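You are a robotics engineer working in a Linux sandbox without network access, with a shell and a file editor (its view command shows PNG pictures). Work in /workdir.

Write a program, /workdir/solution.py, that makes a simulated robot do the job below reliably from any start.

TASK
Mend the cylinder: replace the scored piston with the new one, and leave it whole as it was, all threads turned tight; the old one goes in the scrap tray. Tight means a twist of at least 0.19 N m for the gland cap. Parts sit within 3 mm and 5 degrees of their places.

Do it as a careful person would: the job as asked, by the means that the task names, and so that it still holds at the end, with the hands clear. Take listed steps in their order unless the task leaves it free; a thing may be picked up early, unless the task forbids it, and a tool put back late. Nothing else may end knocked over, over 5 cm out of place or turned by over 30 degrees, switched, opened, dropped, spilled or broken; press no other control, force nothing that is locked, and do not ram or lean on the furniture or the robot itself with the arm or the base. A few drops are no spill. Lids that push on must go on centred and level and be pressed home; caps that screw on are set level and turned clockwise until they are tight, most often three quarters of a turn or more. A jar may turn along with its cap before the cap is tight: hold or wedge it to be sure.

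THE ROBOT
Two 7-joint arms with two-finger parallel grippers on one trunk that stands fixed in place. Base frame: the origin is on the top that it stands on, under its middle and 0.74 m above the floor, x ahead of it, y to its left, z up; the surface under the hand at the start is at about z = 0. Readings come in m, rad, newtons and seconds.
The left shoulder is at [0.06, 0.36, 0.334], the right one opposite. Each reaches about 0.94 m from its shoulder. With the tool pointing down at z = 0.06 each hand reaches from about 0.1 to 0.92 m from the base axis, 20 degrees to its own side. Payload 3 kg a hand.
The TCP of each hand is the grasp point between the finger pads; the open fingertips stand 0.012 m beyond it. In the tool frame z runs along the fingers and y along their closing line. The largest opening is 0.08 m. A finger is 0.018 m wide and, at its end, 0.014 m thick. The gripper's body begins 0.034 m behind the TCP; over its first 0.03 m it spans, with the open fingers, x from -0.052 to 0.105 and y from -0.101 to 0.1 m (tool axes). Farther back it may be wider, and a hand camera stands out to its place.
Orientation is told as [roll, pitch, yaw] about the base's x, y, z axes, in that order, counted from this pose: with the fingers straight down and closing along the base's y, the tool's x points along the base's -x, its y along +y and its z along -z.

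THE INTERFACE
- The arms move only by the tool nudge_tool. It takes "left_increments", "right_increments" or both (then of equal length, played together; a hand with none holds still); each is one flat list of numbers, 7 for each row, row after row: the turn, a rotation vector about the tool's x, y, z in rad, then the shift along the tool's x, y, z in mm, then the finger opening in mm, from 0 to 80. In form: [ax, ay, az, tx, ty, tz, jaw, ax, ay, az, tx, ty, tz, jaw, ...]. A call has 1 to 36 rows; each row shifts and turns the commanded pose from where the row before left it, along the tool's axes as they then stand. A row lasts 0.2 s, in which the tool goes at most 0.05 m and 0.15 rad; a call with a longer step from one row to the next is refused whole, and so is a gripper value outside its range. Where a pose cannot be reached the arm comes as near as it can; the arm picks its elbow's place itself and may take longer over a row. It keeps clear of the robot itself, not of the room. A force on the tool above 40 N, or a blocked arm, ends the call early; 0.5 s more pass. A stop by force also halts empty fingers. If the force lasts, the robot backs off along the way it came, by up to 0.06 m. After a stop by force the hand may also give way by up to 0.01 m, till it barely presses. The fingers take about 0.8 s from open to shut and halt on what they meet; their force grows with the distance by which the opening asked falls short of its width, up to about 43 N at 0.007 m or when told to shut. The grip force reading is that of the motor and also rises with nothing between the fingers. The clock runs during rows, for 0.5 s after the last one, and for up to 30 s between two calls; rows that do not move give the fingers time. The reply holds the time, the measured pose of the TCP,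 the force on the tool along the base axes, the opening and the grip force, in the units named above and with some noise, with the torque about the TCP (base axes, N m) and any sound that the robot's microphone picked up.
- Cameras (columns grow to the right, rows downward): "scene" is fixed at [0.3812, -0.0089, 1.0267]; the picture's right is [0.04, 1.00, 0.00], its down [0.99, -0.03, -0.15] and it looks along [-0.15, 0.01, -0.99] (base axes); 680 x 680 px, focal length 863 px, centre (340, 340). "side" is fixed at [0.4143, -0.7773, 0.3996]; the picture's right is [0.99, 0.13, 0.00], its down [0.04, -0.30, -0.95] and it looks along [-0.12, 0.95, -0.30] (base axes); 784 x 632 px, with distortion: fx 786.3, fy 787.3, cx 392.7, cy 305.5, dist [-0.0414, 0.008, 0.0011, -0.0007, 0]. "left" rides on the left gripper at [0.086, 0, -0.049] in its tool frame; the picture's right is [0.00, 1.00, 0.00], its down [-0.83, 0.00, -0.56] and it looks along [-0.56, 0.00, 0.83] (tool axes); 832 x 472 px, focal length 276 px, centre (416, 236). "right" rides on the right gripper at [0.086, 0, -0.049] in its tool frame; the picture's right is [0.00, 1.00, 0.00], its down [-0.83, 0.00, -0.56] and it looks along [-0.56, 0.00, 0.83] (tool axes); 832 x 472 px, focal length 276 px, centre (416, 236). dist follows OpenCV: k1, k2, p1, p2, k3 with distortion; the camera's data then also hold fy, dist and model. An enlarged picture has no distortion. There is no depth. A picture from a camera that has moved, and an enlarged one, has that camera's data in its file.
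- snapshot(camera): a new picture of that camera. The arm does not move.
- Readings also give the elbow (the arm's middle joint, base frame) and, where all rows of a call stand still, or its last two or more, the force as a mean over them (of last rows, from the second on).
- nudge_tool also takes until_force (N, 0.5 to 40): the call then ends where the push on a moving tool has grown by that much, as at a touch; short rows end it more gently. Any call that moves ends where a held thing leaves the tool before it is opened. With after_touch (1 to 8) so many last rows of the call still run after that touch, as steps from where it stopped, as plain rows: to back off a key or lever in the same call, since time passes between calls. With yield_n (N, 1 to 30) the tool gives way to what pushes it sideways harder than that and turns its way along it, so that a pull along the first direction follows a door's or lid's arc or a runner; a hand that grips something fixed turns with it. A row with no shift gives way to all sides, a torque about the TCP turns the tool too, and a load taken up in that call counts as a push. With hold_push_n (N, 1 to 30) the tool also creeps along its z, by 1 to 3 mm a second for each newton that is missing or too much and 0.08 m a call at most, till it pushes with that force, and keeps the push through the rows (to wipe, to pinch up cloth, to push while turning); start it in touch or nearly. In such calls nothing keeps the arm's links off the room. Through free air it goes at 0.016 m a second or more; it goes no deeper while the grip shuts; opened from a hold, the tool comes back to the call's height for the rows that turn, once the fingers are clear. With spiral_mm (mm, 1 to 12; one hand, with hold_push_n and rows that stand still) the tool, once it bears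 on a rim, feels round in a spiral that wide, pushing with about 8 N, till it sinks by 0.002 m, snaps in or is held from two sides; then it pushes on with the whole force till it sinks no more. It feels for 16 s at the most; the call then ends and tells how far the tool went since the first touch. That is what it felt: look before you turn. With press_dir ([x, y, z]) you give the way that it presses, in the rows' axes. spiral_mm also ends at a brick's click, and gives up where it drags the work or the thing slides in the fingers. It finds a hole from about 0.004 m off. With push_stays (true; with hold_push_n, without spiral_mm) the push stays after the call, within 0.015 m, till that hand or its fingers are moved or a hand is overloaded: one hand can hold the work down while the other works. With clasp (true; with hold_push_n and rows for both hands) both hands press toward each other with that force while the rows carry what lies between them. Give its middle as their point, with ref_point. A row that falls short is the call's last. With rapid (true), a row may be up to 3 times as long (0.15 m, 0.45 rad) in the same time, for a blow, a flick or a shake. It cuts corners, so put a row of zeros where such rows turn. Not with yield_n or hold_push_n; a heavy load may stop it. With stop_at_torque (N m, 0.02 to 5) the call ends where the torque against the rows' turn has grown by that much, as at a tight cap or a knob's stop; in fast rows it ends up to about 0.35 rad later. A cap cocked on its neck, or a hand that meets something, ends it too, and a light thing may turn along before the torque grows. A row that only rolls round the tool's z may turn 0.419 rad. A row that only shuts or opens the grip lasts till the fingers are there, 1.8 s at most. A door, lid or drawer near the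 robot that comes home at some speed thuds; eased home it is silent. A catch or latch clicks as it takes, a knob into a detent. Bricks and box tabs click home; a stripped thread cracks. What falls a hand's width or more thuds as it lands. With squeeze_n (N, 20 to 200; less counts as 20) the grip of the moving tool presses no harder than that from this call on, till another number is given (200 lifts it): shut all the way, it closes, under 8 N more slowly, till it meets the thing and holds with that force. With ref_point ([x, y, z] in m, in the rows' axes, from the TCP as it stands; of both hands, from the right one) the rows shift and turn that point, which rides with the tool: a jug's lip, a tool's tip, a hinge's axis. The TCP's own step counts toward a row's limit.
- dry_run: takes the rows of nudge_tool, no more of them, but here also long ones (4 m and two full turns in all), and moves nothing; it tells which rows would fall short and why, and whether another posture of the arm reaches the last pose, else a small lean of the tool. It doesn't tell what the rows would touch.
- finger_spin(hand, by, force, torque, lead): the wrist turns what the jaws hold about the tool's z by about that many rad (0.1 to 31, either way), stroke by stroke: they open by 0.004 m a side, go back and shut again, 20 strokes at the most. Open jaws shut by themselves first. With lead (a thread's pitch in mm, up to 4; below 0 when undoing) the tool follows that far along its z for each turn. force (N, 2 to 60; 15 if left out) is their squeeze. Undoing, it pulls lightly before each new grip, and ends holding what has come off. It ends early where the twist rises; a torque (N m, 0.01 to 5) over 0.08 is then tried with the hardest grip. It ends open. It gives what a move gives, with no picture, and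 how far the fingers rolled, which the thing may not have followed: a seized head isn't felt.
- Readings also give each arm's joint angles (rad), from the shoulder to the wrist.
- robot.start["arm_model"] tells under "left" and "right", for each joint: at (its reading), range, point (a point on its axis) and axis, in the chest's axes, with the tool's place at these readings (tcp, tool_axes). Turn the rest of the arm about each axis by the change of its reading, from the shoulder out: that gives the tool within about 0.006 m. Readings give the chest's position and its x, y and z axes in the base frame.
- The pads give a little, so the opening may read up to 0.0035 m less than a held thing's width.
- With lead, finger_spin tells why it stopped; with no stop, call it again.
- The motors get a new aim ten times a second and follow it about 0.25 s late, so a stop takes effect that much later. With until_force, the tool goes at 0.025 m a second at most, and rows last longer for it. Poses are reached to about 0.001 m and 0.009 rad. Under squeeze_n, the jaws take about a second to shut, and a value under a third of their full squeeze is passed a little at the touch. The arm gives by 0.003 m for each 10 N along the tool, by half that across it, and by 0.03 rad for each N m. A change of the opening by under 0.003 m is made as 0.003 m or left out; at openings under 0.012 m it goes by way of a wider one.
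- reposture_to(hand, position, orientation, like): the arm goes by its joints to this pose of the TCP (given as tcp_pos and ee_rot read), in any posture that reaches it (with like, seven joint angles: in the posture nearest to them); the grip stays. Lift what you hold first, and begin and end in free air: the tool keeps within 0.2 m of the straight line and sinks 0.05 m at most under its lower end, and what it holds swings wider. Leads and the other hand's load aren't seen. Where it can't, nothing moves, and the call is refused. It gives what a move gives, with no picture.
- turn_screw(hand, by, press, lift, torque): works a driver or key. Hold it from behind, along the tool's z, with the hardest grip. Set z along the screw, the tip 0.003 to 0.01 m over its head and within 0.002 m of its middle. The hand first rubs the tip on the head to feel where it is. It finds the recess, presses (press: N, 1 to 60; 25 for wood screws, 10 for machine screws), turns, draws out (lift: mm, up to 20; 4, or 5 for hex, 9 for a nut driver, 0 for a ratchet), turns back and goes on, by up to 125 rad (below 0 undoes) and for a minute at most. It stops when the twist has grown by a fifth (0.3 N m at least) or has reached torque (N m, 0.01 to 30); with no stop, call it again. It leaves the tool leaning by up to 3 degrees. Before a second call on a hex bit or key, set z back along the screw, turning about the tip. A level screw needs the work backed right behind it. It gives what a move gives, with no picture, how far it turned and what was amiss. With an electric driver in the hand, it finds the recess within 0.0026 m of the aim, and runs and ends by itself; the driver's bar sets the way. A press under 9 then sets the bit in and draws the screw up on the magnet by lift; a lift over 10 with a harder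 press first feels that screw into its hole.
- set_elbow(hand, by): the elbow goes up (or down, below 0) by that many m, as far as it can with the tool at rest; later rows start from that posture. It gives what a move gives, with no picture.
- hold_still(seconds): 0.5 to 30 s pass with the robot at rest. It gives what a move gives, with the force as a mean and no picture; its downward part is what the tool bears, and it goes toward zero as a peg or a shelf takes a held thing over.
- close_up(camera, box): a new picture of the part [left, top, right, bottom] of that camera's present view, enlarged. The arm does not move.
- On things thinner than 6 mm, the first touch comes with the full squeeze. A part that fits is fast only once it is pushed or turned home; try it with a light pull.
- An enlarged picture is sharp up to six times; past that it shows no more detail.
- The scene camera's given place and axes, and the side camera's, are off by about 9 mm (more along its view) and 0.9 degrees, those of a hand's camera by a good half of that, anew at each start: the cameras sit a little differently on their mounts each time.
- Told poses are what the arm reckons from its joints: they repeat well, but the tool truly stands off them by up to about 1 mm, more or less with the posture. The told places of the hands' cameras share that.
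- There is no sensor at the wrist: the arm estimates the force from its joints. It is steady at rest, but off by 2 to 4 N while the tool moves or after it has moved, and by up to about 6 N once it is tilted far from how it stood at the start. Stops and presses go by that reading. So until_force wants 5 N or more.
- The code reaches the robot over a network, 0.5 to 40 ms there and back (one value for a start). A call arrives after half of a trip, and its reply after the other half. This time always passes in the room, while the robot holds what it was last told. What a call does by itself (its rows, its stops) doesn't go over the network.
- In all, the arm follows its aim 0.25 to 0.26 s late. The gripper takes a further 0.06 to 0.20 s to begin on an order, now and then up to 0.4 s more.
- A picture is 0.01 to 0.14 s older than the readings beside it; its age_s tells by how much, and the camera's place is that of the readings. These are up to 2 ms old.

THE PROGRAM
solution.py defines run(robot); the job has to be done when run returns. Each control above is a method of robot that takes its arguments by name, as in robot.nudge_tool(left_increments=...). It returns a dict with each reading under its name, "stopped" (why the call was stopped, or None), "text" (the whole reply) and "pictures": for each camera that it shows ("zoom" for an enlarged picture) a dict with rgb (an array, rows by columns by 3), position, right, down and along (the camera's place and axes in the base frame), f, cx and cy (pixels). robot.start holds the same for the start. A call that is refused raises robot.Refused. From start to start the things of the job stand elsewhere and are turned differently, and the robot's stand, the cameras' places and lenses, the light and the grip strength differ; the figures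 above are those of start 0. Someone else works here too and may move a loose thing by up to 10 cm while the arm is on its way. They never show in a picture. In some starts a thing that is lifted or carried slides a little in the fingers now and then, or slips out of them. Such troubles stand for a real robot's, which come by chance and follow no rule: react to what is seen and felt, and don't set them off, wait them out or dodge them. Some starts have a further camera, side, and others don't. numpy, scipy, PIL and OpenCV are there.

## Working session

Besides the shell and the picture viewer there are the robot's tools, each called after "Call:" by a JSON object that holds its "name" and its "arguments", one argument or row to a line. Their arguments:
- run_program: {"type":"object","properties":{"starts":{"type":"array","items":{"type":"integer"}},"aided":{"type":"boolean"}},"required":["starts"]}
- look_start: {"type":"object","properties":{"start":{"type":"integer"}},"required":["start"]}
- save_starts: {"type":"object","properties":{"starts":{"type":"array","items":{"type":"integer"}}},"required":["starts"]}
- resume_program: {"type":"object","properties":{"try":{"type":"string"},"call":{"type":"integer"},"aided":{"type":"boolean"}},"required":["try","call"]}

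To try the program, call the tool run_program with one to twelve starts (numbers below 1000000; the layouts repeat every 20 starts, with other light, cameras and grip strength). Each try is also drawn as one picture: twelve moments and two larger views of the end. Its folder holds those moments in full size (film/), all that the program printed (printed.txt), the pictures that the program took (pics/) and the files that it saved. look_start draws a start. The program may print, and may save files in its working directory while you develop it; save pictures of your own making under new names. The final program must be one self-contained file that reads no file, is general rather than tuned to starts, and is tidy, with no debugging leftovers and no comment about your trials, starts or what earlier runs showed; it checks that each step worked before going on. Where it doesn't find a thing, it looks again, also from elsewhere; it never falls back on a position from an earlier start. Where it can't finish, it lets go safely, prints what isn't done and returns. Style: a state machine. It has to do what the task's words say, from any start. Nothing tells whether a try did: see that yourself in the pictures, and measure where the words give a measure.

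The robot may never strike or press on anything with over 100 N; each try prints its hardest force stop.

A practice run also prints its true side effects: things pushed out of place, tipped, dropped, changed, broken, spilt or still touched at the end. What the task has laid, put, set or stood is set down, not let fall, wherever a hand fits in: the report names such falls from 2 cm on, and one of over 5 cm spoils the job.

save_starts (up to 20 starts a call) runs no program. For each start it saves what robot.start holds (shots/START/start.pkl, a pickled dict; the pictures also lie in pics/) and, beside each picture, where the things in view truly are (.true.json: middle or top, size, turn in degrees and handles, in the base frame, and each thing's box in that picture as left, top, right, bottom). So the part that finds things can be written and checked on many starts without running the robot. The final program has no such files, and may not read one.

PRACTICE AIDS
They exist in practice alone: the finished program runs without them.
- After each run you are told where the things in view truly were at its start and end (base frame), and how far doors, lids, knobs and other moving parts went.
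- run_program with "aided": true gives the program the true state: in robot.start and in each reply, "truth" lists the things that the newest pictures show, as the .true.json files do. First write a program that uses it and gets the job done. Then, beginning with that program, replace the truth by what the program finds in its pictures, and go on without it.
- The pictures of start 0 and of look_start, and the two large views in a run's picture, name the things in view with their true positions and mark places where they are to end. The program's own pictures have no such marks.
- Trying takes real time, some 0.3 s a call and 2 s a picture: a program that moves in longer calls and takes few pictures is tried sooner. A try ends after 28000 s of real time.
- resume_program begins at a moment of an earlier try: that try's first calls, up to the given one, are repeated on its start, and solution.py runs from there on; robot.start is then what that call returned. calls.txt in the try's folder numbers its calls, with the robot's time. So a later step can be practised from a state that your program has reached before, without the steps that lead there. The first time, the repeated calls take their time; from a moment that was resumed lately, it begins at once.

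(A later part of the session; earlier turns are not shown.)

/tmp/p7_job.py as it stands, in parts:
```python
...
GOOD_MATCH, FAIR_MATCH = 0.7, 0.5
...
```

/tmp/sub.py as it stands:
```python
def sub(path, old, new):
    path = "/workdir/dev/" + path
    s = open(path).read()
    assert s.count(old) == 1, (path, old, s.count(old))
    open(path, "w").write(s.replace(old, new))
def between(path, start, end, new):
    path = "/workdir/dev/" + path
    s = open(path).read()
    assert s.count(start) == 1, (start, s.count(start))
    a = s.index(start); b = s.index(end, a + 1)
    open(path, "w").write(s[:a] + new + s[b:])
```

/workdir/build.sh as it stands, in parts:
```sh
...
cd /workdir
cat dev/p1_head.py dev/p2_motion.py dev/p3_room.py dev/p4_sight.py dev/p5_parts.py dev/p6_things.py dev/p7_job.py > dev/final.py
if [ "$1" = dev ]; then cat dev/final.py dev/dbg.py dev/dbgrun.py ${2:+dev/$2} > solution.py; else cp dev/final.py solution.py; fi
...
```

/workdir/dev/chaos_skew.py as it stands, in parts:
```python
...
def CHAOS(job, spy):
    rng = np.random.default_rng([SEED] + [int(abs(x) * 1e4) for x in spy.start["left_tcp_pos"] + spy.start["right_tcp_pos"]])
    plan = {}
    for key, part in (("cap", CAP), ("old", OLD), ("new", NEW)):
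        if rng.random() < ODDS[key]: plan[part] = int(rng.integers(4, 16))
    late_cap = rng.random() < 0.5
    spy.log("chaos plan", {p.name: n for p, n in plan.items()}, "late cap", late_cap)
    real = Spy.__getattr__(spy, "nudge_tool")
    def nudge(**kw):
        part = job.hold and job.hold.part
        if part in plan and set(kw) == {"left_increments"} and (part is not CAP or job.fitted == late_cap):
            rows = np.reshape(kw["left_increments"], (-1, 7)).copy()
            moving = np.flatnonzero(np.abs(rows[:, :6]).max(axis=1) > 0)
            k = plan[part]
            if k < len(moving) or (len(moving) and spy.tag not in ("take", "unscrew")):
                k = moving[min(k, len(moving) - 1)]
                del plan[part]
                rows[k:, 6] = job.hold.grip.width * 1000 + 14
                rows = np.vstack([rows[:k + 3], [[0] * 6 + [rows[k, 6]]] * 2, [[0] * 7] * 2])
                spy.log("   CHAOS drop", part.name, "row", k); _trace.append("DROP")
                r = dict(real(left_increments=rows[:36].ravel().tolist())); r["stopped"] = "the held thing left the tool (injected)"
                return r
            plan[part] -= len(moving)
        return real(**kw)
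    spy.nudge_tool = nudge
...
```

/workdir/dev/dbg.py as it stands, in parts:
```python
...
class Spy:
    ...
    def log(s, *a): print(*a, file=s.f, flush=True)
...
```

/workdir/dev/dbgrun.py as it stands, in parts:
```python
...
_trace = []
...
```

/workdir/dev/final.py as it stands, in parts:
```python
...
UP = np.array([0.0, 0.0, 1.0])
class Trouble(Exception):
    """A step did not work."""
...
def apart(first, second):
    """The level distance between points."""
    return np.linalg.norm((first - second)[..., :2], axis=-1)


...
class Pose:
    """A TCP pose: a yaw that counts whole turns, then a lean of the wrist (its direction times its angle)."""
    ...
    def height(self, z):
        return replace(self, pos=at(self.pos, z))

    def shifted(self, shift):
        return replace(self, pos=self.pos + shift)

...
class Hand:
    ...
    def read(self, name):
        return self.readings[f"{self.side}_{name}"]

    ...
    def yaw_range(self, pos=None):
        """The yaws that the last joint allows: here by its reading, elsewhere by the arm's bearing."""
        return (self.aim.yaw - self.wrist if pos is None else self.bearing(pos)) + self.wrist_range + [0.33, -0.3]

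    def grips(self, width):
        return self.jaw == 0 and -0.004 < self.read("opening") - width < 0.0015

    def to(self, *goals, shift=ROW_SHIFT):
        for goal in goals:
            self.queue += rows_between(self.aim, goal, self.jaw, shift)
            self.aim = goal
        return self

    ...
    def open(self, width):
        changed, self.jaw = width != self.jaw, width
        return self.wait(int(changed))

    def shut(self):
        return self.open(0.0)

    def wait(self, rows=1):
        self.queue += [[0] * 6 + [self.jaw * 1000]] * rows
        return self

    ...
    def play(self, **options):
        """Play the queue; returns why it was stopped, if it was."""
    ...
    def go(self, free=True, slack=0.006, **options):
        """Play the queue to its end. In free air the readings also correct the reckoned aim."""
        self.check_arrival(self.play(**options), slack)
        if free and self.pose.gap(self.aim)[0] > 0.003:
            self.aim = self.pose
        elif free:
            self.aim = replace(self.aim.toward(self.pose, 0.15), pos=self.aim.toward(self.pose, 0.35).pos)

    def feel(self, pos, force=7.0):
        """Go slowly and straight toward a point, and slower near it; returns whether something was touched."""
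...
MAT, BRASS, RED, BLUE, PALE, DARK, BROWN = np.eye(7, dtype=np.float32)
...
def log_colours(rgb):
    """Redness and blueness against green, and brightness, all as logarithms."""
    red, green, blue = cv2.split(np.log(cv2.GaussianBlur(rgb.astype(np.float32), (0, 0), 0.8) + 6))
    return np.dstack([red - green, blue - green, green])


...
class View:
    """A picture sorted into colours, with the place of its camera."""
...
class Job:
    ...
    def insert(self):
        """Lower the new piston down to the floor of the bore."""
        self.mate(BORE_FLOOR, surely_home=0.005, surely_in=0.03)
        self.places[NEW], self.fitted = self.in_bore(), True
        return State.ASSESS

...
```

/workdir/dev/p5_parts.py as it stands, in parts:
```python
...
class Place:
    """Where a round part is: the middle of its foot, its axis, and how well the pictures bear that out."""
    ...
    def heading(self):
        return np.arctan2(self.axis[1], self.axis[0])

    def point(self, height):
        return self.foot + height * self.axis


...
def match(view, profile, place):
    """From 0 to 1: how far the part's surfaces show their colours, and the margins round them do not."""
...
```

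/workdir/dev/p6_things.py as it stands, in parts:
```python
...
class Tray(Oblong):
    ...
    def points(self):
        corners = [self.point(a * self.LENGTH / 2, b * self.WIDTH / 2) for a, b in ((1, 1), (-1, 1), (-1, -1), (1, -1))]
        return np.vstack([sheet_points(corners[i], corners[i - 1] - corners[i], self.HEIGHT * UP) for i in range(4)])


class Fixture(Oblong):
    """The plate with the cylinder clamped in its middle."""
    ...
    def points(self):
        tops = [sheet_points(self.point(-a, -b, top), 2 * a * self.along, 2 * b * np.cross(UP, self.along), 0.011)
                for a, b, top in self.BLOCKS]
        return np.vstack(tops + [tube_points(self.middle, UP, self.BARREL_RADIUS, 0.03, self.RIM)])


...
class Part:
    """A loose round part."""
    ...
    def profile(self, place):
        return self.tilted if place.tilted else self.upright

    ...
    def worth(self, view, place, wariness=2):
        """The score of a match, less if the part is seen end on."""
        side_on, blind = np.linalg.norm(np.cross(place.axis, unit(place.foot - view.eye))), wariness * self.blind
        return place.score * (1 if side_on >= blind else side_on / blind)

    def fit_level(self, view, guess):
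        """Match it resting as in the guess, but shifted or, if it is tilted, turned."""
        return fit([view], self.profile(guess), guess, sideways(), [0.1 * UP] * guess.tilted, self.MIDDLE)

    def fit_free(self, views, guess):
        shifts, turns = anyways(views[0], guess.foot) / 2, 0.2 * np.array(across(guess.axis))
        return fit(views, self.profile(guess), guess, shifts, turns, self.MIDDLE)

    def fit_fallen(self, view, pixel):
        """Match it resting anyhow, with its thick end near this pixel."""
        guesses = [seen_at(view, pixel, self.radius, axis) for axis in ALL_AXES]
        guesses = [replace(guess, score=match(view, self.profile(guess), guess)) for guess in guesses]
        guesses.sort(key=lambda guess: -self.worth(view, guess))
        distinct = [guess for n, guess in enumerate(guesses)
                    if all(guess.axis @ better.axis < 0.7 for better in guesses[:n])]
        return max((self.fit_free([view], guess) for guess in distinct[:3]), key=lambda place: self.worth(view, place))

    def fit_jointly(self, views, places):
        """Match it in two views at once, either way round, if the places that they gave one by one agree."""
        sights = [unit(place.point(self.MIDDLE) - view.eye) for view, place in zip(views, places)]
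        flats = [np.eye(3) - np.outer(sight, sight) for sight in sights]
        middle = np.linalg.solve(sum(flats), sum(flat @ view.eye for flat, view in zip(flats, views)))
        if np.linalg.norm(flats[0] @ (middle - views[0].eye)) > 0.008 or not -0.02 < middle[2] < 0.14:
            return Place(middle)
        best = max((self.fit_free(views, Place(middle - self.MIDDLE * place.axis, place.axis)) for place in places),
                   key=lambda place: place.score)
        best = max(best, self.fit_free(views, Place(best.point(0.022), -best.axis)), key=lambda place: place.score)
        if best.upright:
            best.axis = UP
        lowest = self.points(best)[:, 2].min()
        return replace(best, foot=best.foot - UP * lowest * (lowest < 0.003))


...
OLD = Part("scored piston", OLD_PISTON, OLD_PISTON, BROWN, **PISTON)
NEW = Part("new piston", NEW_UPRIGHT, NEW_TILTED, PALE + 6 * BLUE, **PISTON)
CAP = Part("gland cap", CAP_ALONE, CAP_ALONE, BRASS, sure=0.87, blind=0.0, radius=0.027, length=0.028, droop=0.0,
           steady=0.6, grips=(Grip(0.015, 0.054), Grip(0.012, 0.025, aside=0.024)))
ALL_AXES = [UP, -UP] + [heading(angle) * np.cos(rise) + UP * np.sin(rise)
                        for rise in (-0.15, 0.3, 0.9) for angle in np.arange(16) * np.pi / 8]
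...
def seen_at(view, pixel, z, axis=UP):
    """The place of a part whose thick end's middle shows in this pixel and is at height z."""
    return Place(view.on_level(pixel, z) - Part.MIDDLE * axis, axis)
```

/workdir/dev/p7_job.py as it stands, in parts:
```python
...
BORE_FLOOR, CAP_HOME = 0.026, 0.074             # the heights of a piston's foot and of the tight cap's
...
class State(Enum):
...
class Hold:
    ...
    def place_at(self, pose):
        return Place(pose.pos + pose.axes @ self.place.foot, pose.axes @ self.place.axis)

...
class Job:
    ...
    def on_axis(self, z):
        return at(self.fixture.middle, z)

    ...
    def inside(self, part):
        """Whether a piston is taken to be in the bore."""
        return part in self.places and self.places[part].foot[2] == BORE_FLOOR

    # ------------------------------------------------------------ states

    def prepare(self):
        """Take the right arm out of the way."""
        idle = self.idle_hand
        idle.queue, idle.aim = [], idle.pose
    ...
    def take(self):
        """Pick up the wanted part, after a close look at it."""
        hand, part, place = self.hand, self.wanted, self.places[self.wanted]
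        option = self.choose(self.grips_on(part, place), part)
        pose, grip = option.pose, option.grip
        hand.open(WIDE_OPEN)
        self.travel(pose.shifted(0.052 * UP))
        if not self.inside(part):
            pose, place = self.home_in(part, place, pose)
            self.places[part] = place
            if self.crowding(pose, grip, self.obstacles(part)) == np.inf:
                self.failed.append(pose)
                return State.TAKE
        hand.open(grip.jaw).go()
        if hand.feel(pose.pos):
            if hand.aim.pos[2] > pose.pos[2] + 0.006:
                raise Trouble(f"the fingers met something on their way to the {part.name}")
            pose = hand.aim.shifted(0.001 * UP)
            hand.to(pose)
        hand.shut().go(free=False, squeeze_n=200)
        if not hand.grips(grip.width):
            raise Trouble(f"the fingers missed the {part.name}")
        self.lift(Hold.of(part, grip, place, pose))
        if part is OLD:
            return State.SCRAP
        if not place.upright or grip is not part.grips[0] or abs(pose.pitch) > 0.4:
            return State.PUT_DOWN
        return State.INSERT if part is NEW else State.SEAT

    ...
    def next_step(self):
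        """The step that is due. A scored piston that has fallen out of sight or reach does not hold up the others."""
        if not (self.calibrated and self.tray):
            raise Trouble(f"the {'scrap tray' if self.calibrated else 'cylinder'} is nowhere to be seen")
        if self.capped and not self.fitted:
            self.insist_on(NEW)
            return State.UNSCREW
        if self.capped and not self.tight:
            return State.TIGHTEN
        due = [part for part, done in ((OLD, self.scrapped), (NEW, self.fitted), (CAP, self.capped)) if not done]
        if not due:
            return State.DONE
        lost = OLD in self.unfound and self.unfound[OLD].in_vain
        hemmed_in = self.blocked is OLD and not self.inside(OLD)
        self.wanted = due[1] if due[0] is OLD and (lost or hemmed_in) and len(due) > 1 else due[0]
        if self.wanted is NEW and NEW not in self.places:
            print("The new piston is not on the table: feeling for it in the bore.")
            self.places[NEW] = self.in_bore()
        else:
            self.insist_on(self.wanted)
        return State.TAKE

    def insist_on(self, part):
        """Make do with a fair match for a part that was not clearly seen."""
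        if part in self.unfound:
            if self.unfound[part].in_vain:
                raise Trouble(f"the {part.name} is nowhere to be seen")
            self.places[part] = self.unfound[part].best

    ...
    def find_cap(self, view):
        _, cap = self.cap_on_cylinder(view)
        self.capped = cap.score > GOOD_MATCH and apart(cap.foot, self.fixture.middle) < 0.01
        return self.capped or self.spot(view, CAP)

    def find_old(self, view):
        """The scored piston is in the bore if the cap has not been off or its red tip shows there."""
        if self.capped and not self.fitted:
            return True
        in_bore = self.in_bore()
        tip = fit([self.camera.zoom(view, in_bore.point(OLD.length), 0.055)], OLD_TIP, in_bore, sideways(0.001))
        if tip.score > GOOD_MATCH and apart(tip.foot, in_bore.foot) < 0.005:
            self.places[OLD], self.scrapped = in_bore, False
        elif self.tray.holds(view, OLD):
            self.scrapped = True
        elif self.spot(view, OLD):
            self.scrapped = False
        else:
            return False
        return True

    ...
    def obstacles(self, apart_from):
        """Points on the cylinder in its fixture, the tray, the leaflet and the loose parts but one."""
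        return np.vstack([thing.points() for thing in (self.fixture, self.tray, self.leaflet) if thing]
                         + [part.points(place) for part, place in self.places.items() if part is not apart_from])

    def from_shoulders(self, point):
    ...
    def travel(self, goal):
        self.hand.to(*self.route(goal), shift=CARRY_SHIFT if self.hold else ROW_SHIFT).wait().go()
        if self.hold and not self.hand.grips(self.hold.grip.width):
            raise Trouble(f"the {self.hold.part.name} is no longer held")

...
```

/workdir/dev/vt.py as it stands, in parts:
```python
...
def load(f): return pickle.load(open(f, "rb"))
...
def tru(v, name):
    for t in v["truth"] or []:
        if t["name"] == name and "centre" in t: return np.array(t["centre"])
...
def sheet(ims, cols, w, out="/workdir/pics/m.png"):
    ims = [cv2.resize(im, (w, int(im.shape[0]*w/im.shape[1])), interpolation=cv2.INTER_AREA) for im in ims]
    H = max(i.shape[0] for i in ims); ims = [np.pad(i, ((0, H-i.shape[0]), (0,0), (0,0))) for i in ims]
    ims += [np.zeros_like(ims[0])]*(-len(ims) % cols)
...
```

View /workdir/pics/m.png

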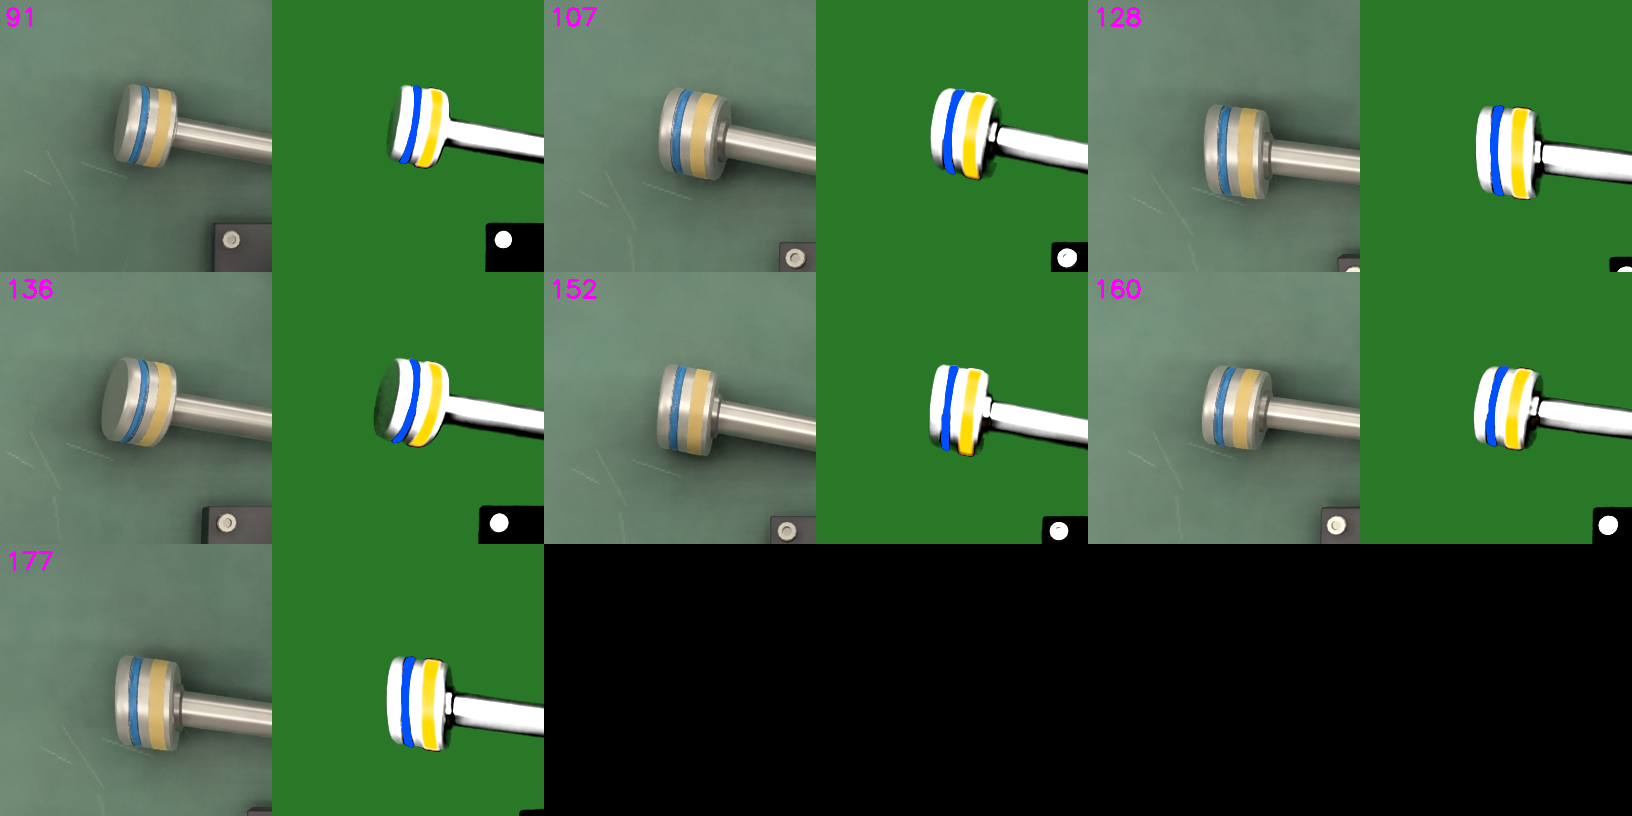

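```bash
cd /workdir && cat > /tmp/bench_make.py <<'EOF'
import sys; sys.path.insert(0,'/workdir/dev')
from vt import *
import re
cases=[]
for d in sorted(glob.glob('/workdir/runs/01[6-9]_start*')+glob.glob('/workdir/runs/02*_start*')):
    fs=sorted(glob.glob(d+'/v*.pkl'))
    if not fs or not fs[0].endswith('assess.pkl'): continue
    mat=np.median(log_colours(load(fs[0])["cam"]["rgb"][:236]),axis=(0,1))
    L=open(d+'/log.txt').read().split('\n'); st=None; count={}
    for i,l in enumerate(L):
        if l.startswith('=='): st=l.split()[1]
        m=re.match(r'\s+fit_level (\w+ \w+) ',l)
        if st=='assess' and m and 'close_up' in L[i-1]:
            n=int(L[i-1].split()[0]); f=f'{d}/v{n:03d}_assess.pkl'
            if not os.path.exists(f) or count.get(m.group(1),0)>=7: continue
            w=load(f); t=[t for t in w['truth'] or [] if t['name']==m.group(1) and 'centre' in t]
            if not t or t[0]['tilt']<12: continue
            c=w['cam']; eye=np.array(c['position']); loc=np.column_stack([c['right'],c['down'],c['along']]).T@(np.array(t[0]['centre'])-eye)
            mid=np.array([(416-c['cx'])/c['f'],(236-c['cy'])/c['f']])*loc[2]
            off=np.linalg.norm(loc[:2]-mid)
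            if off<(0.045 if 'piston' in m.group(1) else 0.025) and (off>0.02 or 'cap' in m.group(1)):
                cases.append(dict(f=f,part=m.group(1),mat=mat,truth=t[0])); count[m.group(1)]=count.get(m.group(1),0)+1
pickle.dump(cases,open('/tmp/cases.pkl','wb'))
from collections import Counter
print(Counter(c['part'] for c in cases))
EOF
time python3 /tmp/bench_make.py
```

```text
Counter({'scored piston': 127, 'new piston': 83, 'gland cap': 60})
real	0m12.214s
user	0m1.965s
sys	0m2.444s
```

```bash
cd /workdir && cat > /tmp/bench.py <<'EOF'
import sys; sys.path.insert(0,'/workdir/dev')
from vt import *
cases=pickle.load(open('/tmp/cases.pkl','rb'))
P={p.name:p for p in (OLD,NEW,CAP)}
def variant(part,view,pixel,axes,slides,keep=3):
    guesses=[]
    for axis in axes:
        base=seen_at(view,pixel,part.radius,axis)
        for s in slides:
            g=Place(base.point(s),axis); guesses.append(replace(g,score=match(view,part.profile(g),g)))
    guesses.sort(key=lambda g:-part.worth(view,g))
    distinct=[g for n,g in enumerate(guesses) if all(g.axis@b.axis<0.7 for b in guesses[:n])]
    return max((part.fit_free([view],g) for g in distinct[:keep]),key=lambda p:part.worth(view,p))
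V={'base':lambda p,v,x:p.fit_fallen(v,x),
   'slide3':lambda p,v,x:variant(p,v,x,ALL_AXES,(-0.005,0,0.005)),
   'slide4':lambda p,v,x:variant(p,v,x,ALL_AXES,(-0.004,0,0.004,0.008)),
  }
name=sys.argv[1]; only=sys.argv[2] if len(sys.argv)>2 else ''
out=[]; t=time.time()
for c in cases:
    if only not in c['part']: continue
    w=load(c['f']); view=View(w['cam'],c['mat'],np.zeros(6)); part=P[c['part']]
    r=V[name](part,view,np.array([415.5,235.5])); tilt=np.degrees(np.arccos(np.clip(r.axis[2],-1,1)))
    out.append((c['f'],c['part'],part.worth(view,r),tilt,c['truth']['tilt']))
pickle.dump(out,open(f'/tmp/bench_{name}_{only}.pkl','wb'))
for p in P:
    s=np.array([(o[2],abs(o[3]-o[4])) for o in out if o[1]==p])
    if len(s): print(name,p,len(s),'>.5',(s[:,0]>0.5).sum(),'>.7',(s[:,0]>0.7).sum(),'>.5 & tilt ok',((s[:,0]>0.5)&(s[:,1]<25)).sum(),'mean',s[:,0].mean().round(3))
print('sec/case',(time.time()-t)/len(out))
EOF
export OMP_NUM_THREADS=1 OPENBLAS_NUM_THREADS=1; (timeout 560 python3 /tmp/bench.py base new & timeout 560 python3 /tmp/bench.py slide4 new; wait)
```

```text
base new piston 83 >.5 56 >.7 55 >.5 & tilt ok 55 mean 0.577
sec/case 0.7579884299312729
slide4 new piston 83 >.5 58 >.7 52 >.5 & tilt ok 57 mean 0.585
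sec/case 0.8982061937630895
```

```bash
cd /workdir && cat > /tmp/d.py <<'EOF'
import sys; sys.path.insert(0,'/workdir/dev')
from vt import *
a=pickle.load(open('/tmp/bench_base_new.pkl','rb')); b=pickle.load(open('/tmp/bench_slide4_new.pkl','rb'))
cases={c['f']:c for c in pickle.load(open('/tmp/cases.pkl','rb'))}
ims=[]
for x,y in zip(a,b):
    if min(x[2],y[2])<0.55:
        w=load(x[0]); im=w['cam']['rgb'][36:436,216:616,::-1].copy()
        cv2.putText(im,f'{x[0][14:26]} {x[0][-15:-11]}',(5,25),0,0.8,(255,0,255),2); cv2.putText(im,f'{x[2]:.2f} {y[2]:.2f} t{x[4]}',(5,55),0,0.8,(255,0,255),2); cv2.circle(im,(200,200),3,(0,0,255),-1); ims.append(im)
sheet(ims,8,240)
EOF
python3 /tmp/d.py
```

```text
(no output)
```

View /workdir/pics/m.png

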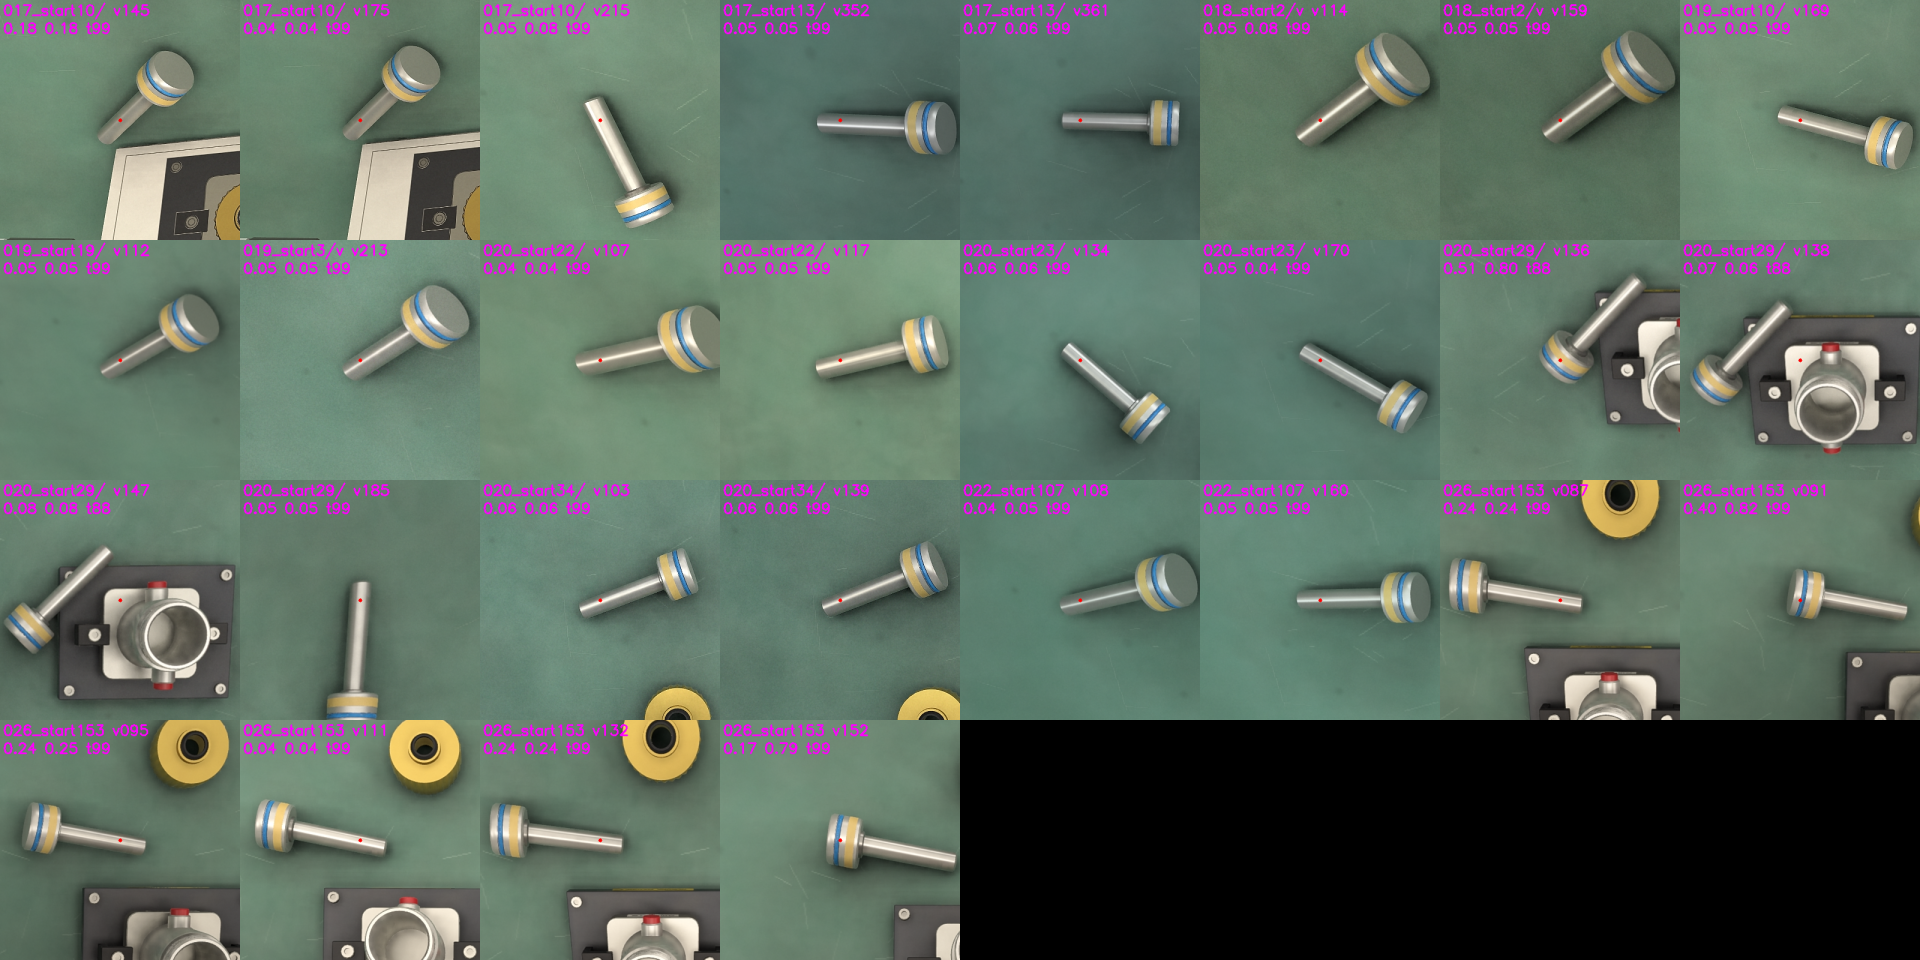

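```bash
cd /workdir && export OMP_NUM_THREADS=1 OPENBLAS_NUM_THREADS=1; (for p in scored cap; do timeout 280 python3 /tmp/bench.py base $p & timeout 280 python3 /tmp/bench.py slide4 $p; wait; done); python3 - <<'EOF'
import pickle
for p in ('new','scored','cap'):
    a=pickle.load(open(f'/tmp/bench_base_{p}.pkl','rb')); b=pickle.load(open(f'/tmp/bench_slide4_{p}.pkl','rb'))
    for x,y in zip(a,b):
        if abs(x[2]-y[2])>0.08 and max(x[2],y[2])>0.5: print(p,x[0][14:],f'{x[2]:.2f} {y[2]:.2f} tilts {x[3]:.0f} {y[3]:.0f} true {x[4]}')
EOF
```

```text
base scored piston 127 >.5 93 >.7 54 >.5 & tilt ok 69 mean 0.636
sec/case 0.7928219085603249
slide4 scored piston 127 >.5 96 >.7 54 >.5 & tilt ok 73 mean 0.641
sec/case 0.963665156852542
base gland cap 60 >.5 60 >.7 60 >.5 & tilt ok 50 mean 0.904
sec/case 2.711281418800354
slide4 gland cap 60 >.5 60 >.7 59 >.5 & tilt ok 49 mean 0.911
sec/case 2.994393463929494
new 019_start10/v132_assess.pkl 0.76 0.85 tilts 114 95 true 89
new 020_start23/v167_assess.pkl 0.82 0.67 tilts 95 75 true 99
new 020_start23/v205_assess.pkl 0.74 0.84 tilts 118 99 true 99
new 020_start29/v136_assess.pkl 0.51 0.80 tilts 121 93 true 88
new 020_start33/v215_assess.pkl 0.71 0.83 tilts 81 98 true 99
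new 020_start38/v085_assess.pkl 0.84 0.66 tilts 97 73 true 99
new 020_start38/v119_assess.pkl 0.84 0.76 tilts 96 103 true 99
new 020_start38/v145_assess.pkl 0.76 0.64 tilts 106 79 true 99
new 020_start38/v155_assess.pkl 0.81 0.70 tilts 98 79 true 99
new 020_start38/v171_assess.pkl 0.78 0.70 tilts 103 84 true 99
new 020_start38/v181_assess.pkl 0.81 0.69 tilts 97 75 true 99
new 026_start153/v091_assess.pkl 0.40 0.82 tilts 101 96 true 99
new 026_start153/v152_assess.pkl 0.17 0.79 tilts 32 102 true 99
scored 017_start15/v058_assess.pkl 0.85 0.73 tilts 90 94 true 88
scored 017_start3/v070_assess.pkl 0.43 0.55 tilts 124 150 true 88
scored 017_start3/v097_assess.pkl 0.64 0.52 tilts 90 100 true 89
scored 017_start3/v098_assess.pkl 0.40 0.53 tilts 106 146 true 89
scored 017_start7/v061_assess.pkl 0.65 0.80 tilts 88 99 true 98
scored 018_start16/v065_assess.pkl 0.66 0.82 tilts 160 100 true 99
scored 018_start6/v071_assess.pkl 0.83 0.64 tilts 96 43 true 99
scored 019_start0/v070_assess.pkl 0.52 0.42 tilts 88 32 true 98
scored 019_start1/v074_assess.pkl 0.60 0.82 tilts 91 83 true 89
scored 019_start3/v076_assess.pkl 0.54 0.62 tilts 116 59 true 59
scored 019_start5/v068_assess.pkl 0.88 0.48 tilts 93 151 true 89
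scored 019_start7/v063_assess.pkl 0.43 0.61 tilts 132 123 true 90
scored 020_start29/v065_assess.pkl 0.85 0.68 tilts 88 99 true 99
scored 020_start30/v063_assess.pkl 0.53 0.65 tilts 78 96 true 153
scored 020_start30/v071_assess.pkl 0.43 0.52 tilts 176 156 true 153
scored 020_start33/v071_assess.pkl 0.66 0.56 tilts 56 96 true 65
scored 020_start38/v080_assess.pkl 0.87 0.71 tilts 101 109 true 99
cap 020_start29/v044_assess.pkl 0.79 0.96 tilts 124 136 true 90
cap 022_start105/v115_assess.pkl 0.76 0.94 tilts 108 91 true 90
cap 022_start107/v710_assess.pkl 0.88 0.54 tilts 133 103 true 180
cap 022_start107/v755_assess.pkl 0.86 0.94 tilts 110 91 true 90
cap 022_start109/v145_assess.pkl 0.78 0.86 tilts 100 96 true 90
cap 022_start110/v124_assess.pkl 0.76 0.85 tilts 105 93 true 90
```

```bash
cd /workdir && python3 - <<'EOF'
s=open('/tmp/bench.py').read()
s=s.replace("V={","""def two(part,view,pixel,first=8,keep=3,cone=0.93,slides=(0,0.006)):
    guesses=[]
    for axis in ALL_AXES:
        base=seen_at(view,pixel,part.radius,axis)
        for s in slides:
            g=Place(base.point(s),axis); guesses.append(replace(g,score=match(view,part.profile(g),g)))
    guesses.sort(key=lambda g:-part.worth(view,g))
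    distinct=[]
    for g in guesses:
        if all(g.axis@b.axis<cone for b in distinct): distinct.append(g)
    rough=sorted((part.fit_level(view,g) for g in distinct[:first]),key=lambda g:-part.worth(view,g))
    return max((part.fit_free([view],g) for g in rough[:keep]),key=lambda p:part.worth(view,p))
V={'two':two,'two12':lambda p,v,x:two(p,v,x,12,3),'two0':lambda p,v,x:two(p,v,x,10,3,0.93,(0.003,)),
   """)
open('/tmp/bench.py','w').write(s)
EOF
export OMP_NUM_THREADS=1 OPENBLAS_NUM_THREADS=1; (timeout 570 python3 /tmp/bench.py two piston & timeout 570 python3 /tmp/bench.py two0 piston; wait)
```

```text
two scored piston 127 >.5 93 >.7 63 >.5 & tilt ok 78 mean 0.665
two new piston 83 >.5 64 >.7 61 >.5 & tilt ok 61 mean 0.653
sec/case 1.6555347260974702
two0 scored piston 127 >.5 96 >.7 66 >.5 & tilt ok 82 mean 0.678
two0 new piston 83 >.5 73 >.7 63 >.5 & tilt ok 65 mean 0.721
sec/case 1.8539378631682624
```

```bash
cd /workdir && sed -i "s/V={'two':two,/V={'plain':lambda p,v,x:two(p,v,x,10,3,0.93,(0.0,)),'two':two,/" /tmp/bench.py; export OMP_NUM_THREADS=1 OPENBLAS_NUM_THREADS=1; (timeout 570 python3 /tmp/bench.py plain piston & timeout 570 python3 /tmp/bench.py plain cap; wait); python3 - <<'EOF'
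import pickle
for p,q in (('new','piston'),('scored','piston'),('cap','cap')):
    a=pickle.load(open(f'/tmp/bench_base_{p}.pkl','rb')); b={y[0]:y for y in pickle.load(open(f'/tmp/bench_plain_{q}.pkl','rb'))}
    for x in a:
        y=b[x[0]]
        if (x[2]-y[2]>0.08 and max(x[2],y[2])>0.5) or '153' in x[0][:27]: print(p,x[0][14:],f'{x[2]:.2f} {y[2]:.2f} tilts {x[3]:.0f} {y[3]:.0f} true {x[4]}')
EOF
```

```text
plain gland cap 60 >.5 60 >.7 60 >.5 & tilt ok 53 mean 0.918
sec/case 5.018849976857504
plain scored piston 127 >.5 99 >.7 65 >.5 & tilt ok 84 mean 0.682
plain new piston 83 >.5 71 >.7 62 >.5 & tilt ok 63 mean 0.702
sec/case 1.8723576284590222
new 026_start153/v087_assess.pkl 0.24 0.43 tilts 35 38 true 99
new 026_start153/v091_assess.pkl 0.40 0.81 tilts 101 98 true 99
new 026_start153/v095_assess.pkl 0.24 0.61 tilts 40 50 true 99
new 026_start153/v111_assess.pkl 0.04 0.82 tilts 20 103 true 99
new 026_start153/v132_assess.pkl 0.24 0.06 tilts 36 11 true 99
new 026_start153/v136_assess.pkl 0.80 0.81 tilts 98 97 true 99
new 026_start153/v152_assess.pkl 0.17 0.80 tilts 32 101 true 99
scored 019_start0/v070_assess.pkl 0.52 0.23 tilts 88 100 true 98
scored 019_start19/v061_assess.pkl 0.58 0.46 tilts 103 75 true 89
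cap 017_start15/v163_assess.pkl 0.91 0.83 tilts 92 96 true 90
```

```bash
cd /workdir && cat > /tmp/e.py <<'EOF'
import sys; sys.path.insert(0,'/tmp')
from sub import *
between("p6_things.py", "    def fit_fallen(self, view, pixel):", "    def fit_jointly(", '''    def fit_fallen(self, view, pixel):
        """Match it resting anyhow, on the table or as high as the barrel, with its thick end near this pixel."""
        def best(places, count):
            return sorted(places, key=lambda place: -self.worth(view, place))[:count]

        guesses = (seen_at(view, pixel, level + self.radius, axis) for level in (0, Fixture.RIM) for axis in ALL_AXES)
        guesses = best((replace(guess, score=match(view, self.profile(guess), guess)) for guess in guesses), 12)
        guesses = best((self.fit_level(view, guess) for guess in guesses), 3)
        return best((self.fit_free([view], guess) for guess in guesses), 1)[0]

''')
EOF
python3 /tmp/e.py; cp /tmp/bench_base_new.pkl /tmp/old_new.pkl; cp /tmp/bench_base_scored.pkl /tmp/old_scored.pkl; cp /tmp/bench_base_cap.pkl /tmp/old_cap.pkl
cat > /tmp/d.py <<'EOF'
import sys; sys.path.insert(0,'/workdir/dev')
from vt import *
d='/workdir/runs/026_start146'
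fs=sorted(glob.glob(d+'/v*.pkl')); mat=np.median(log_colours(load(fs[0])["cam"]["rgb"][:236]),axis=(0,1))
for n in ('v039_assess','v047_assess','v043_unscrew'):
    w=load(f'{d}/{n}.pkl'); close=View(w['cam'],mat,np.zeros(6)); px=np.argwhere(close.colours@BRASS>0.5).mean(0)[::-1]
    r=CAP.fit_fallen(close,px); print(n,r,np.degrees(np.arccos(r.axis[2])),r.point(0.013),tru(w,'gland cap'))
EOF
export OMP_NUM_THREADS=1 OPENBLAS_NUM_THREADS=1; (timeout 570 python3 /tmp/bench.py base piston & (python3 /tmp/d.py; timeout 500 python3 /tmp/bench.py base cap); wait)
```

```text
v039_assess Place(foot=array([ 0.2866, -0.0016,  0.0962]), axis=array([ 0.2359, -0.0798,  0.9685]), score=np.float64(0.9454434271987103)) 14.4217666585184 [ 0.2897 -0.0026  0.1088] [0.285 0.    0.115]
v047_assess Place(foot=array([ 0.2868, -0.0016,  0.0964]), axis=array([ 0.2334, -0.0792,  0.9691]), score=np.float64(0.9460240086453475)) 14.269941774110029 [ 0.2898 -0.0027  0.109 ] [0.285 0.    0.115]
v043_unscrew Place(foot=array([ 0.2697, -0.0013,  0.1087]), axis=array([ 0.9428, -0.0877,  0.3216]), score=np.float64(0.8409541673797217)) 71.24009818877046 [ 0.282  -0.0025  0.1128] [0.285 0.    0.115]
base gland cap 60 >.5 60 >.7 60 >.5 & tilt ok 53 mean 0.918
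sec/case 7.217296206951142
base scored piston 127 >.5 98 >.7 65 >.5 & tilt ok 88 mean 0.685
base new piston 83 >.5 61 >.7 60 >.5 & tilt ok 60 mean 0.633
sec/case 2.326669202532087
```

```bash
cd /workdir && cat > /tmp/e.py <<'EOF'
import sys; sys.path.insert(0,'/tmp')
from sub import *
sub("p7_job.py", '''        return part in self.places and self.places[part].foot[2] == BORE_FLOOR
''', '''        return part in self.places and self.places[part].foot[2] == BORE_FLOOR

    def perched(self):
        """Whether the cap is off its thread, yet hangs on the rod or lies on the barrel."""
        cap = self.places.get(CAP)
        return bool(cap) and not self.capped and apart(cap.point(Part.MIDDLE), self.fixture.middle) < 0.035
''')
sub("p7_job.py", '''        if not place.upright or grip is not part.grips[0] or abs(pose.pitch) > 0.4:
            return State.PUT_DOWN
''', '''        stood = place.upright and place.foot[2] < 0.008
        if not stood or grip is not part.grips[0] or abs(pose.pitch) > 0.4:
            return State.PUT_DOWN
''')
sub("p7_job.py", '''        due = [part for part, done in ((OLD, self.scrapped), (NEW, self.fitted), (CAP, self.capped)) if not done]
''', '''        self.insist_on(CAP)
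        due = [part for part, done in ((OLD, self.scrapped), (NEW, self.fitted), (CAP, self.capped)) if not done]
        if self.perched():
            due = [CAP]
''')
sub("p7_job.py", '''        self.capped = cap.score > GOOD_MATCH and apart(cap.foot, self.fixture.middle) < 0.01
''', '''        on_thread = apart(cap.foot, self.fixture.middle) < 0.01 and cap.foot[2] < Fixture.RIM
        self.capped = on_thread and cap.score > GOOD_MATCH
''')
sub("p7_job.py", '''        if self.capped and not self.fitted:
            return True
''', '''        if (self.capped or self.perched()) and not self.fitted:
            return True
''')
sub("p7_job.py", '''        """The scored piston is in the bore if the cap has not been off or its red tip shows there."""''',
 '''        """The scored piston is in the bore if the cap has not left the cylinder or its red tip shows there."""''')
sub("p7_job.py", '''        """Points on the cylinder in its fixture, the tray, the leaflet and the loose parts but one."""
        return np.vstack([thing.points() for thing in (self.fixture, self.tray, self.leaflet) if thing]
                         + [part.points(place) for part, place in self.places.items() if part is not apart_from])
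''', '''        """Points on the fixture, the tray, the leaflet and the other parts, save a rod that the cap hangs on."""
        others = [part for part in self.places if part is not apart_from and not (self.perched() and self.inside(part))]
        return np.vstack([thing.points() for thing in (self.fixture, self.tray, self.leaflet) if thing]
                         + [part.points(self.places[part]) for part in others])
''')
EOF
python3 /tmp/e.py; cat > dev/chaos_perch.py <<'EOF'


SEED = 1
def CHAOS(job, spy):
    """leave parts perched on the cylinder, as a slip just over it may"""
    rng = np.random.default_rng([SEED] + [int(abs(x) * 1e4) for x in spy.start["left_tcp_pos"] + spy.start["right_tcp_pos"]])
    plan = {key for key, odds in dict(cap_off=0.7, old=0.6, new=0.6, cap_on=0.7).items() if rng.random() < odds}
    spy.log("chaos plan", plan)
    def perch(key):
        hand, hold = job.hand, job.hold
        plan.discard(key)
        cap = hold.part is CAP
        offset = heading(rng.uniform(0, 7)) * rng.choice([0.002, 0.004, 0.008, 0.013] if cap else [0.002, 0.004, 0.008])
        lean = heading(rng.uniform(0, 7))[:2] * rng.choice([0.05, 0.15, 0.25])
        pose = Pose(np.zeros(3), float(np.clip(hand.aim.yaw, *(np.array(hand.yaw_range(job.fixture.middle)) + [0.5, -0.5]))), lean)
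        foot = hold.place_at(pose).foot
        top = job.on_axis(0.132 if cap else 0.105) + offset
        pose = replace(pose, pos=top - foot)
        hand.to(pose.height(pose.pos[2] + 0.02), pose).wait().go()
        hand.feel(pose.pos - (0.045 if cap else 0.03) * UP, 5)
        hand.to(hand.aim.shifted(0.001 * UP)).open(hold.grip.jaw + 0.006).wait(3).to(hand.aim.shifted(0.06 * UP)).shut().wait(2).play()
        spy.log("   CHAOS perch", key, offset, lean); _trace.append("PERCH")
        raise Trouble("the held thing left the tool (injected)")
    lift, mate = job.lift, job.mate
    def lifted(hold):
        in_bore = job.inside(hold.part)
        lift(hold)
        if hold.part is CAP and spy.tag == "unscrew" and "cap_off" in plan: perch("cap_off")
        if hold.part is OLD and in_bore and "old" in plan: perch("old")
    def mating(*a, **k):
        key = "cap_on" if job.hold.part is CAP else "new"
        if key in plan:
            job.travel(Pose(job.on_axis(0.24), job.hand.aim.yaw * 0))
            perch(key)
        return mate(*a, **k)
    job.lift, job.mate = lifted, mating
EOF
./build.sh && python3 /tmp/lint.py && ./build.sh dev && python3 /tmp/b.py | grep -c choose; ./build.sh dev chaos_perch.py
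```

```text
built
1430 lines
built
20
built
```

Call:
{"name": "run_program", "arguments": {
  "starts": [146,150,151,152],
  "aided": true
}}

```text
start 146: the program ran to its end; ended at 521 s after 301 calls; force stops 0; side effects: none; picture: runs/027_start146/film.png
truly, at the start (base frame, m): new piston middle [0.286, -0.237, 0.047], turned -153.0 degrees; gland cap middle [0.285, 0.0, 0.087], turned -90.0 degrees; scored piston middle [0.285, 0.0, 0.073], turned -90.0 degrees; scrap tray top [0.32, 0.22, 0.004], turned -90.0 degrees; leaflet middle [0.6, 0.05, 0.133], turned -106.0 degrees; scrap tray middle [0.32, 0.22, 0.018], turned -90.0 degrees
truly, at the end (base frame, m): new piston middle [0.285, 0.0, 0.073], turned -138.0 degrees; gland cap middle [0.285, 0.0, 0.087], turned -147.0 degrees; scored piston middle [0.339, 0.189, 0.018], turned -154.0 degrees; scrap tray top [0.32, 0.22, 0.004], turned -90.0 degrees; leaflet middle [0.6, 0.05, 0.133], turned -106.0 degrees; scrap tray middle [0.32, 0.22, 0.018], turned -90.0 degrees
UNSCREW: the held thing left the tool (injected)
TAKE: the held thing left the tool (injected)
TAKE: stopped in row 4 (left hand): the held thing left the tool; the commanded pose is now the measured one
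INSERT: the held thing left the tool (injected)
SEAT: the held thing left the tool (injected)
Done: the new piston is in, the cap is tight and the scored piston is in the scrap tray.
prep asse meas asse unsc PERCH reco asse take PERCH reco asse take scra asse take reco asse take inse PERCH reco asse take put_ asse take inse asse take seat PERCH reco asse take put_ asse take seat tigh tw0.70 asse calls 301 t 520.8

start 150: the program ran to its end; ended at 559 s after 298 calls; force stops 0; side effects: none; picture: runs/027_start150/film.png
truly, at the start (base frame, m): new piston middle [0.415, -0.124, 0.047], turned 164.0 degrees; gland cap middle [0.335, -0.05, 0.087], turned -90.0 degrees; scored piston middle [0.335, -0.05, 0.073], turned -90.0 degrees; scrap tray top [0.37, 0.17, 0.004], turned -90.0 degrees; leaflet middle [0.594, 0.007, 0.133], turned -83.0 degrees; scrap tray middle [0.37, 0.17, 0.018], turned -90.0 degrees
truly, at the end (base frame, m): new piston middle [0.335, -0.05, 0.073], turned 165.0 degrees; gland cap middle [0.335, -0.05, 0.087], turned -106.0 degrees; scored piston middle [0.369, 0.17, 0.051], turned -80.0 degrees; scrap tray top [0.37, 0.17, 0.004], turned -90.0 degrees; leaflet middle [0.594, 0.007, 0.133], turned -83.0 degrees; scrap tray middle [0.37, 0.17, 0.018], turned -90.0 degrees
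UNSCREW: the held thing left the tool (injected)
TAKE: the held thing left the tool (injected)
SEAT: the held thing left the tool (injected)
TAKE: the gland cap is not where it was
Done: the new piston is in, the cap is tight and the scored piston is in the scrap tray.
prep asse meas asse unsc PERCH reco asse take PERCH reco asse take scra asse take inse asse take seat PERCH reco asse take put_ asse take put_ asse take put_ asse take reco asse take seat tigh tw-0.03 tw0.05 tw0.32 tw0.41 asse calls 298 t 558.3

start 151: the program ran to its end; ended at 715 s after 376 calls; force stops 0; side effects: none; picture: runs/027_start151/film.png
truly, at the start (base frame, m): new piston middle [0.38, -0.256, 0.047], turned -132.0 degrees; gland cap middle [0.285, -0.1, 0.087], turned -90.0 degrees; scored piston middle [0.285, -0.1, 0.073], turned -90.0 degrees; scrap tray top [0.32, 0.12, 0.004], turned -90.0 degrees; leaflet middle [0.576, -0.061, 0.133], turned -103.0 degrees; scrap tray middle [0.32, 0.12, 0.018], turned -90.0 degrees
truly, at the end (base frame, m): new piston middle [0.285, -0.1, 0.073], turned -155.0 degrees; gland cap middle [0.285, -0.1, 0.087], turned -98.0 degrees; scored piston middle [0.317, 0.125, 0.051], turned -91.0 degrees; scrap tray top [0.32, 0.12, 0.004], turned -90.0 degrees; scrap tray middle [0.32, 0.12, 0.018], turned -90.0 degrees; leaflet middle [0.576, -0.061, 0.133], turned -103.0 degrees
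UNSCREW: the held thing left the tool (injected)
ASSESS: the arm fell short
TAKE: the held thing left the tool (injected)
INSERT: the held thing left the tool (injected)
The new piston is not on the table: feeling for it in the bore.
TAKE: the fingers met something on their way to the new piston
TAKE: the new piston is not where it was
TAKE: the new piston is not where it was
Done: the new piston is in, the cap is tight and the scored piston is in the scrap tray.
prep asse meas asse unsc PERCH reco asse take put_ asse unta asse take PERCH reco asse take scra asse take inse PERCH reco asse take reco asse take reco asse take reco asse take put_ asse take inse asse take seat tigh tw0.42 asse calls 376 t 713.9

start 152: the program ran to its end; ended at 320 s after 177 calls; force stops 0; side effects: none; picture: runs/027_start152/film.png
truly, at the start (base frame, m): new piston middle [0.446, -0.182, 0.047], turned 90.0 degrees; gland cap middle [0.335, -0.05, 0.087], turned -90.0 degrees; scored piston middle [0.335, -0.05, 0.073], turned -90.0 degrees; scrap tray top [0.37, 0.17, 0.004], turned -90.0 degrees; leaflet middle [0.631, -0.156, 0.133], turned -97.0 degrees; scrap tray middle [0.37, 0.17, 0.018], turned -90.0 degrees
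truly, at the end (base frame, m): new piston middle [0.335, -0.05, 0.073], turned 90.0 degrees; gland cap middle [0.335, -0.05, 0.087], turned 168.0 degrees; scored piston middle [0.36, 0.171, 0.018], turned -81.0 degrees; scrap tray top [0.37, 0.17, 0.004], turned -90.0 degrees; scrap tray middle [0.37, 0.17, 0.018], turned -90.0 degrees; leaflet middle [0.631, -0.156, 0.133], turned -97.0 degrees
TAKE: the held thing left the tool (injected)
SEAT: the held thing left the tool (injected)
Done: the new piston is in, the cap is tight and the scored piston is in the scrap tray.
prep asse meas asse unsc put_ asse take PERCH reco asse take scra asse take inse asse take seat PERCH reco asse tigh tw0.00 tw0.16 tw0.63 asse calls 177 t 319.6
```

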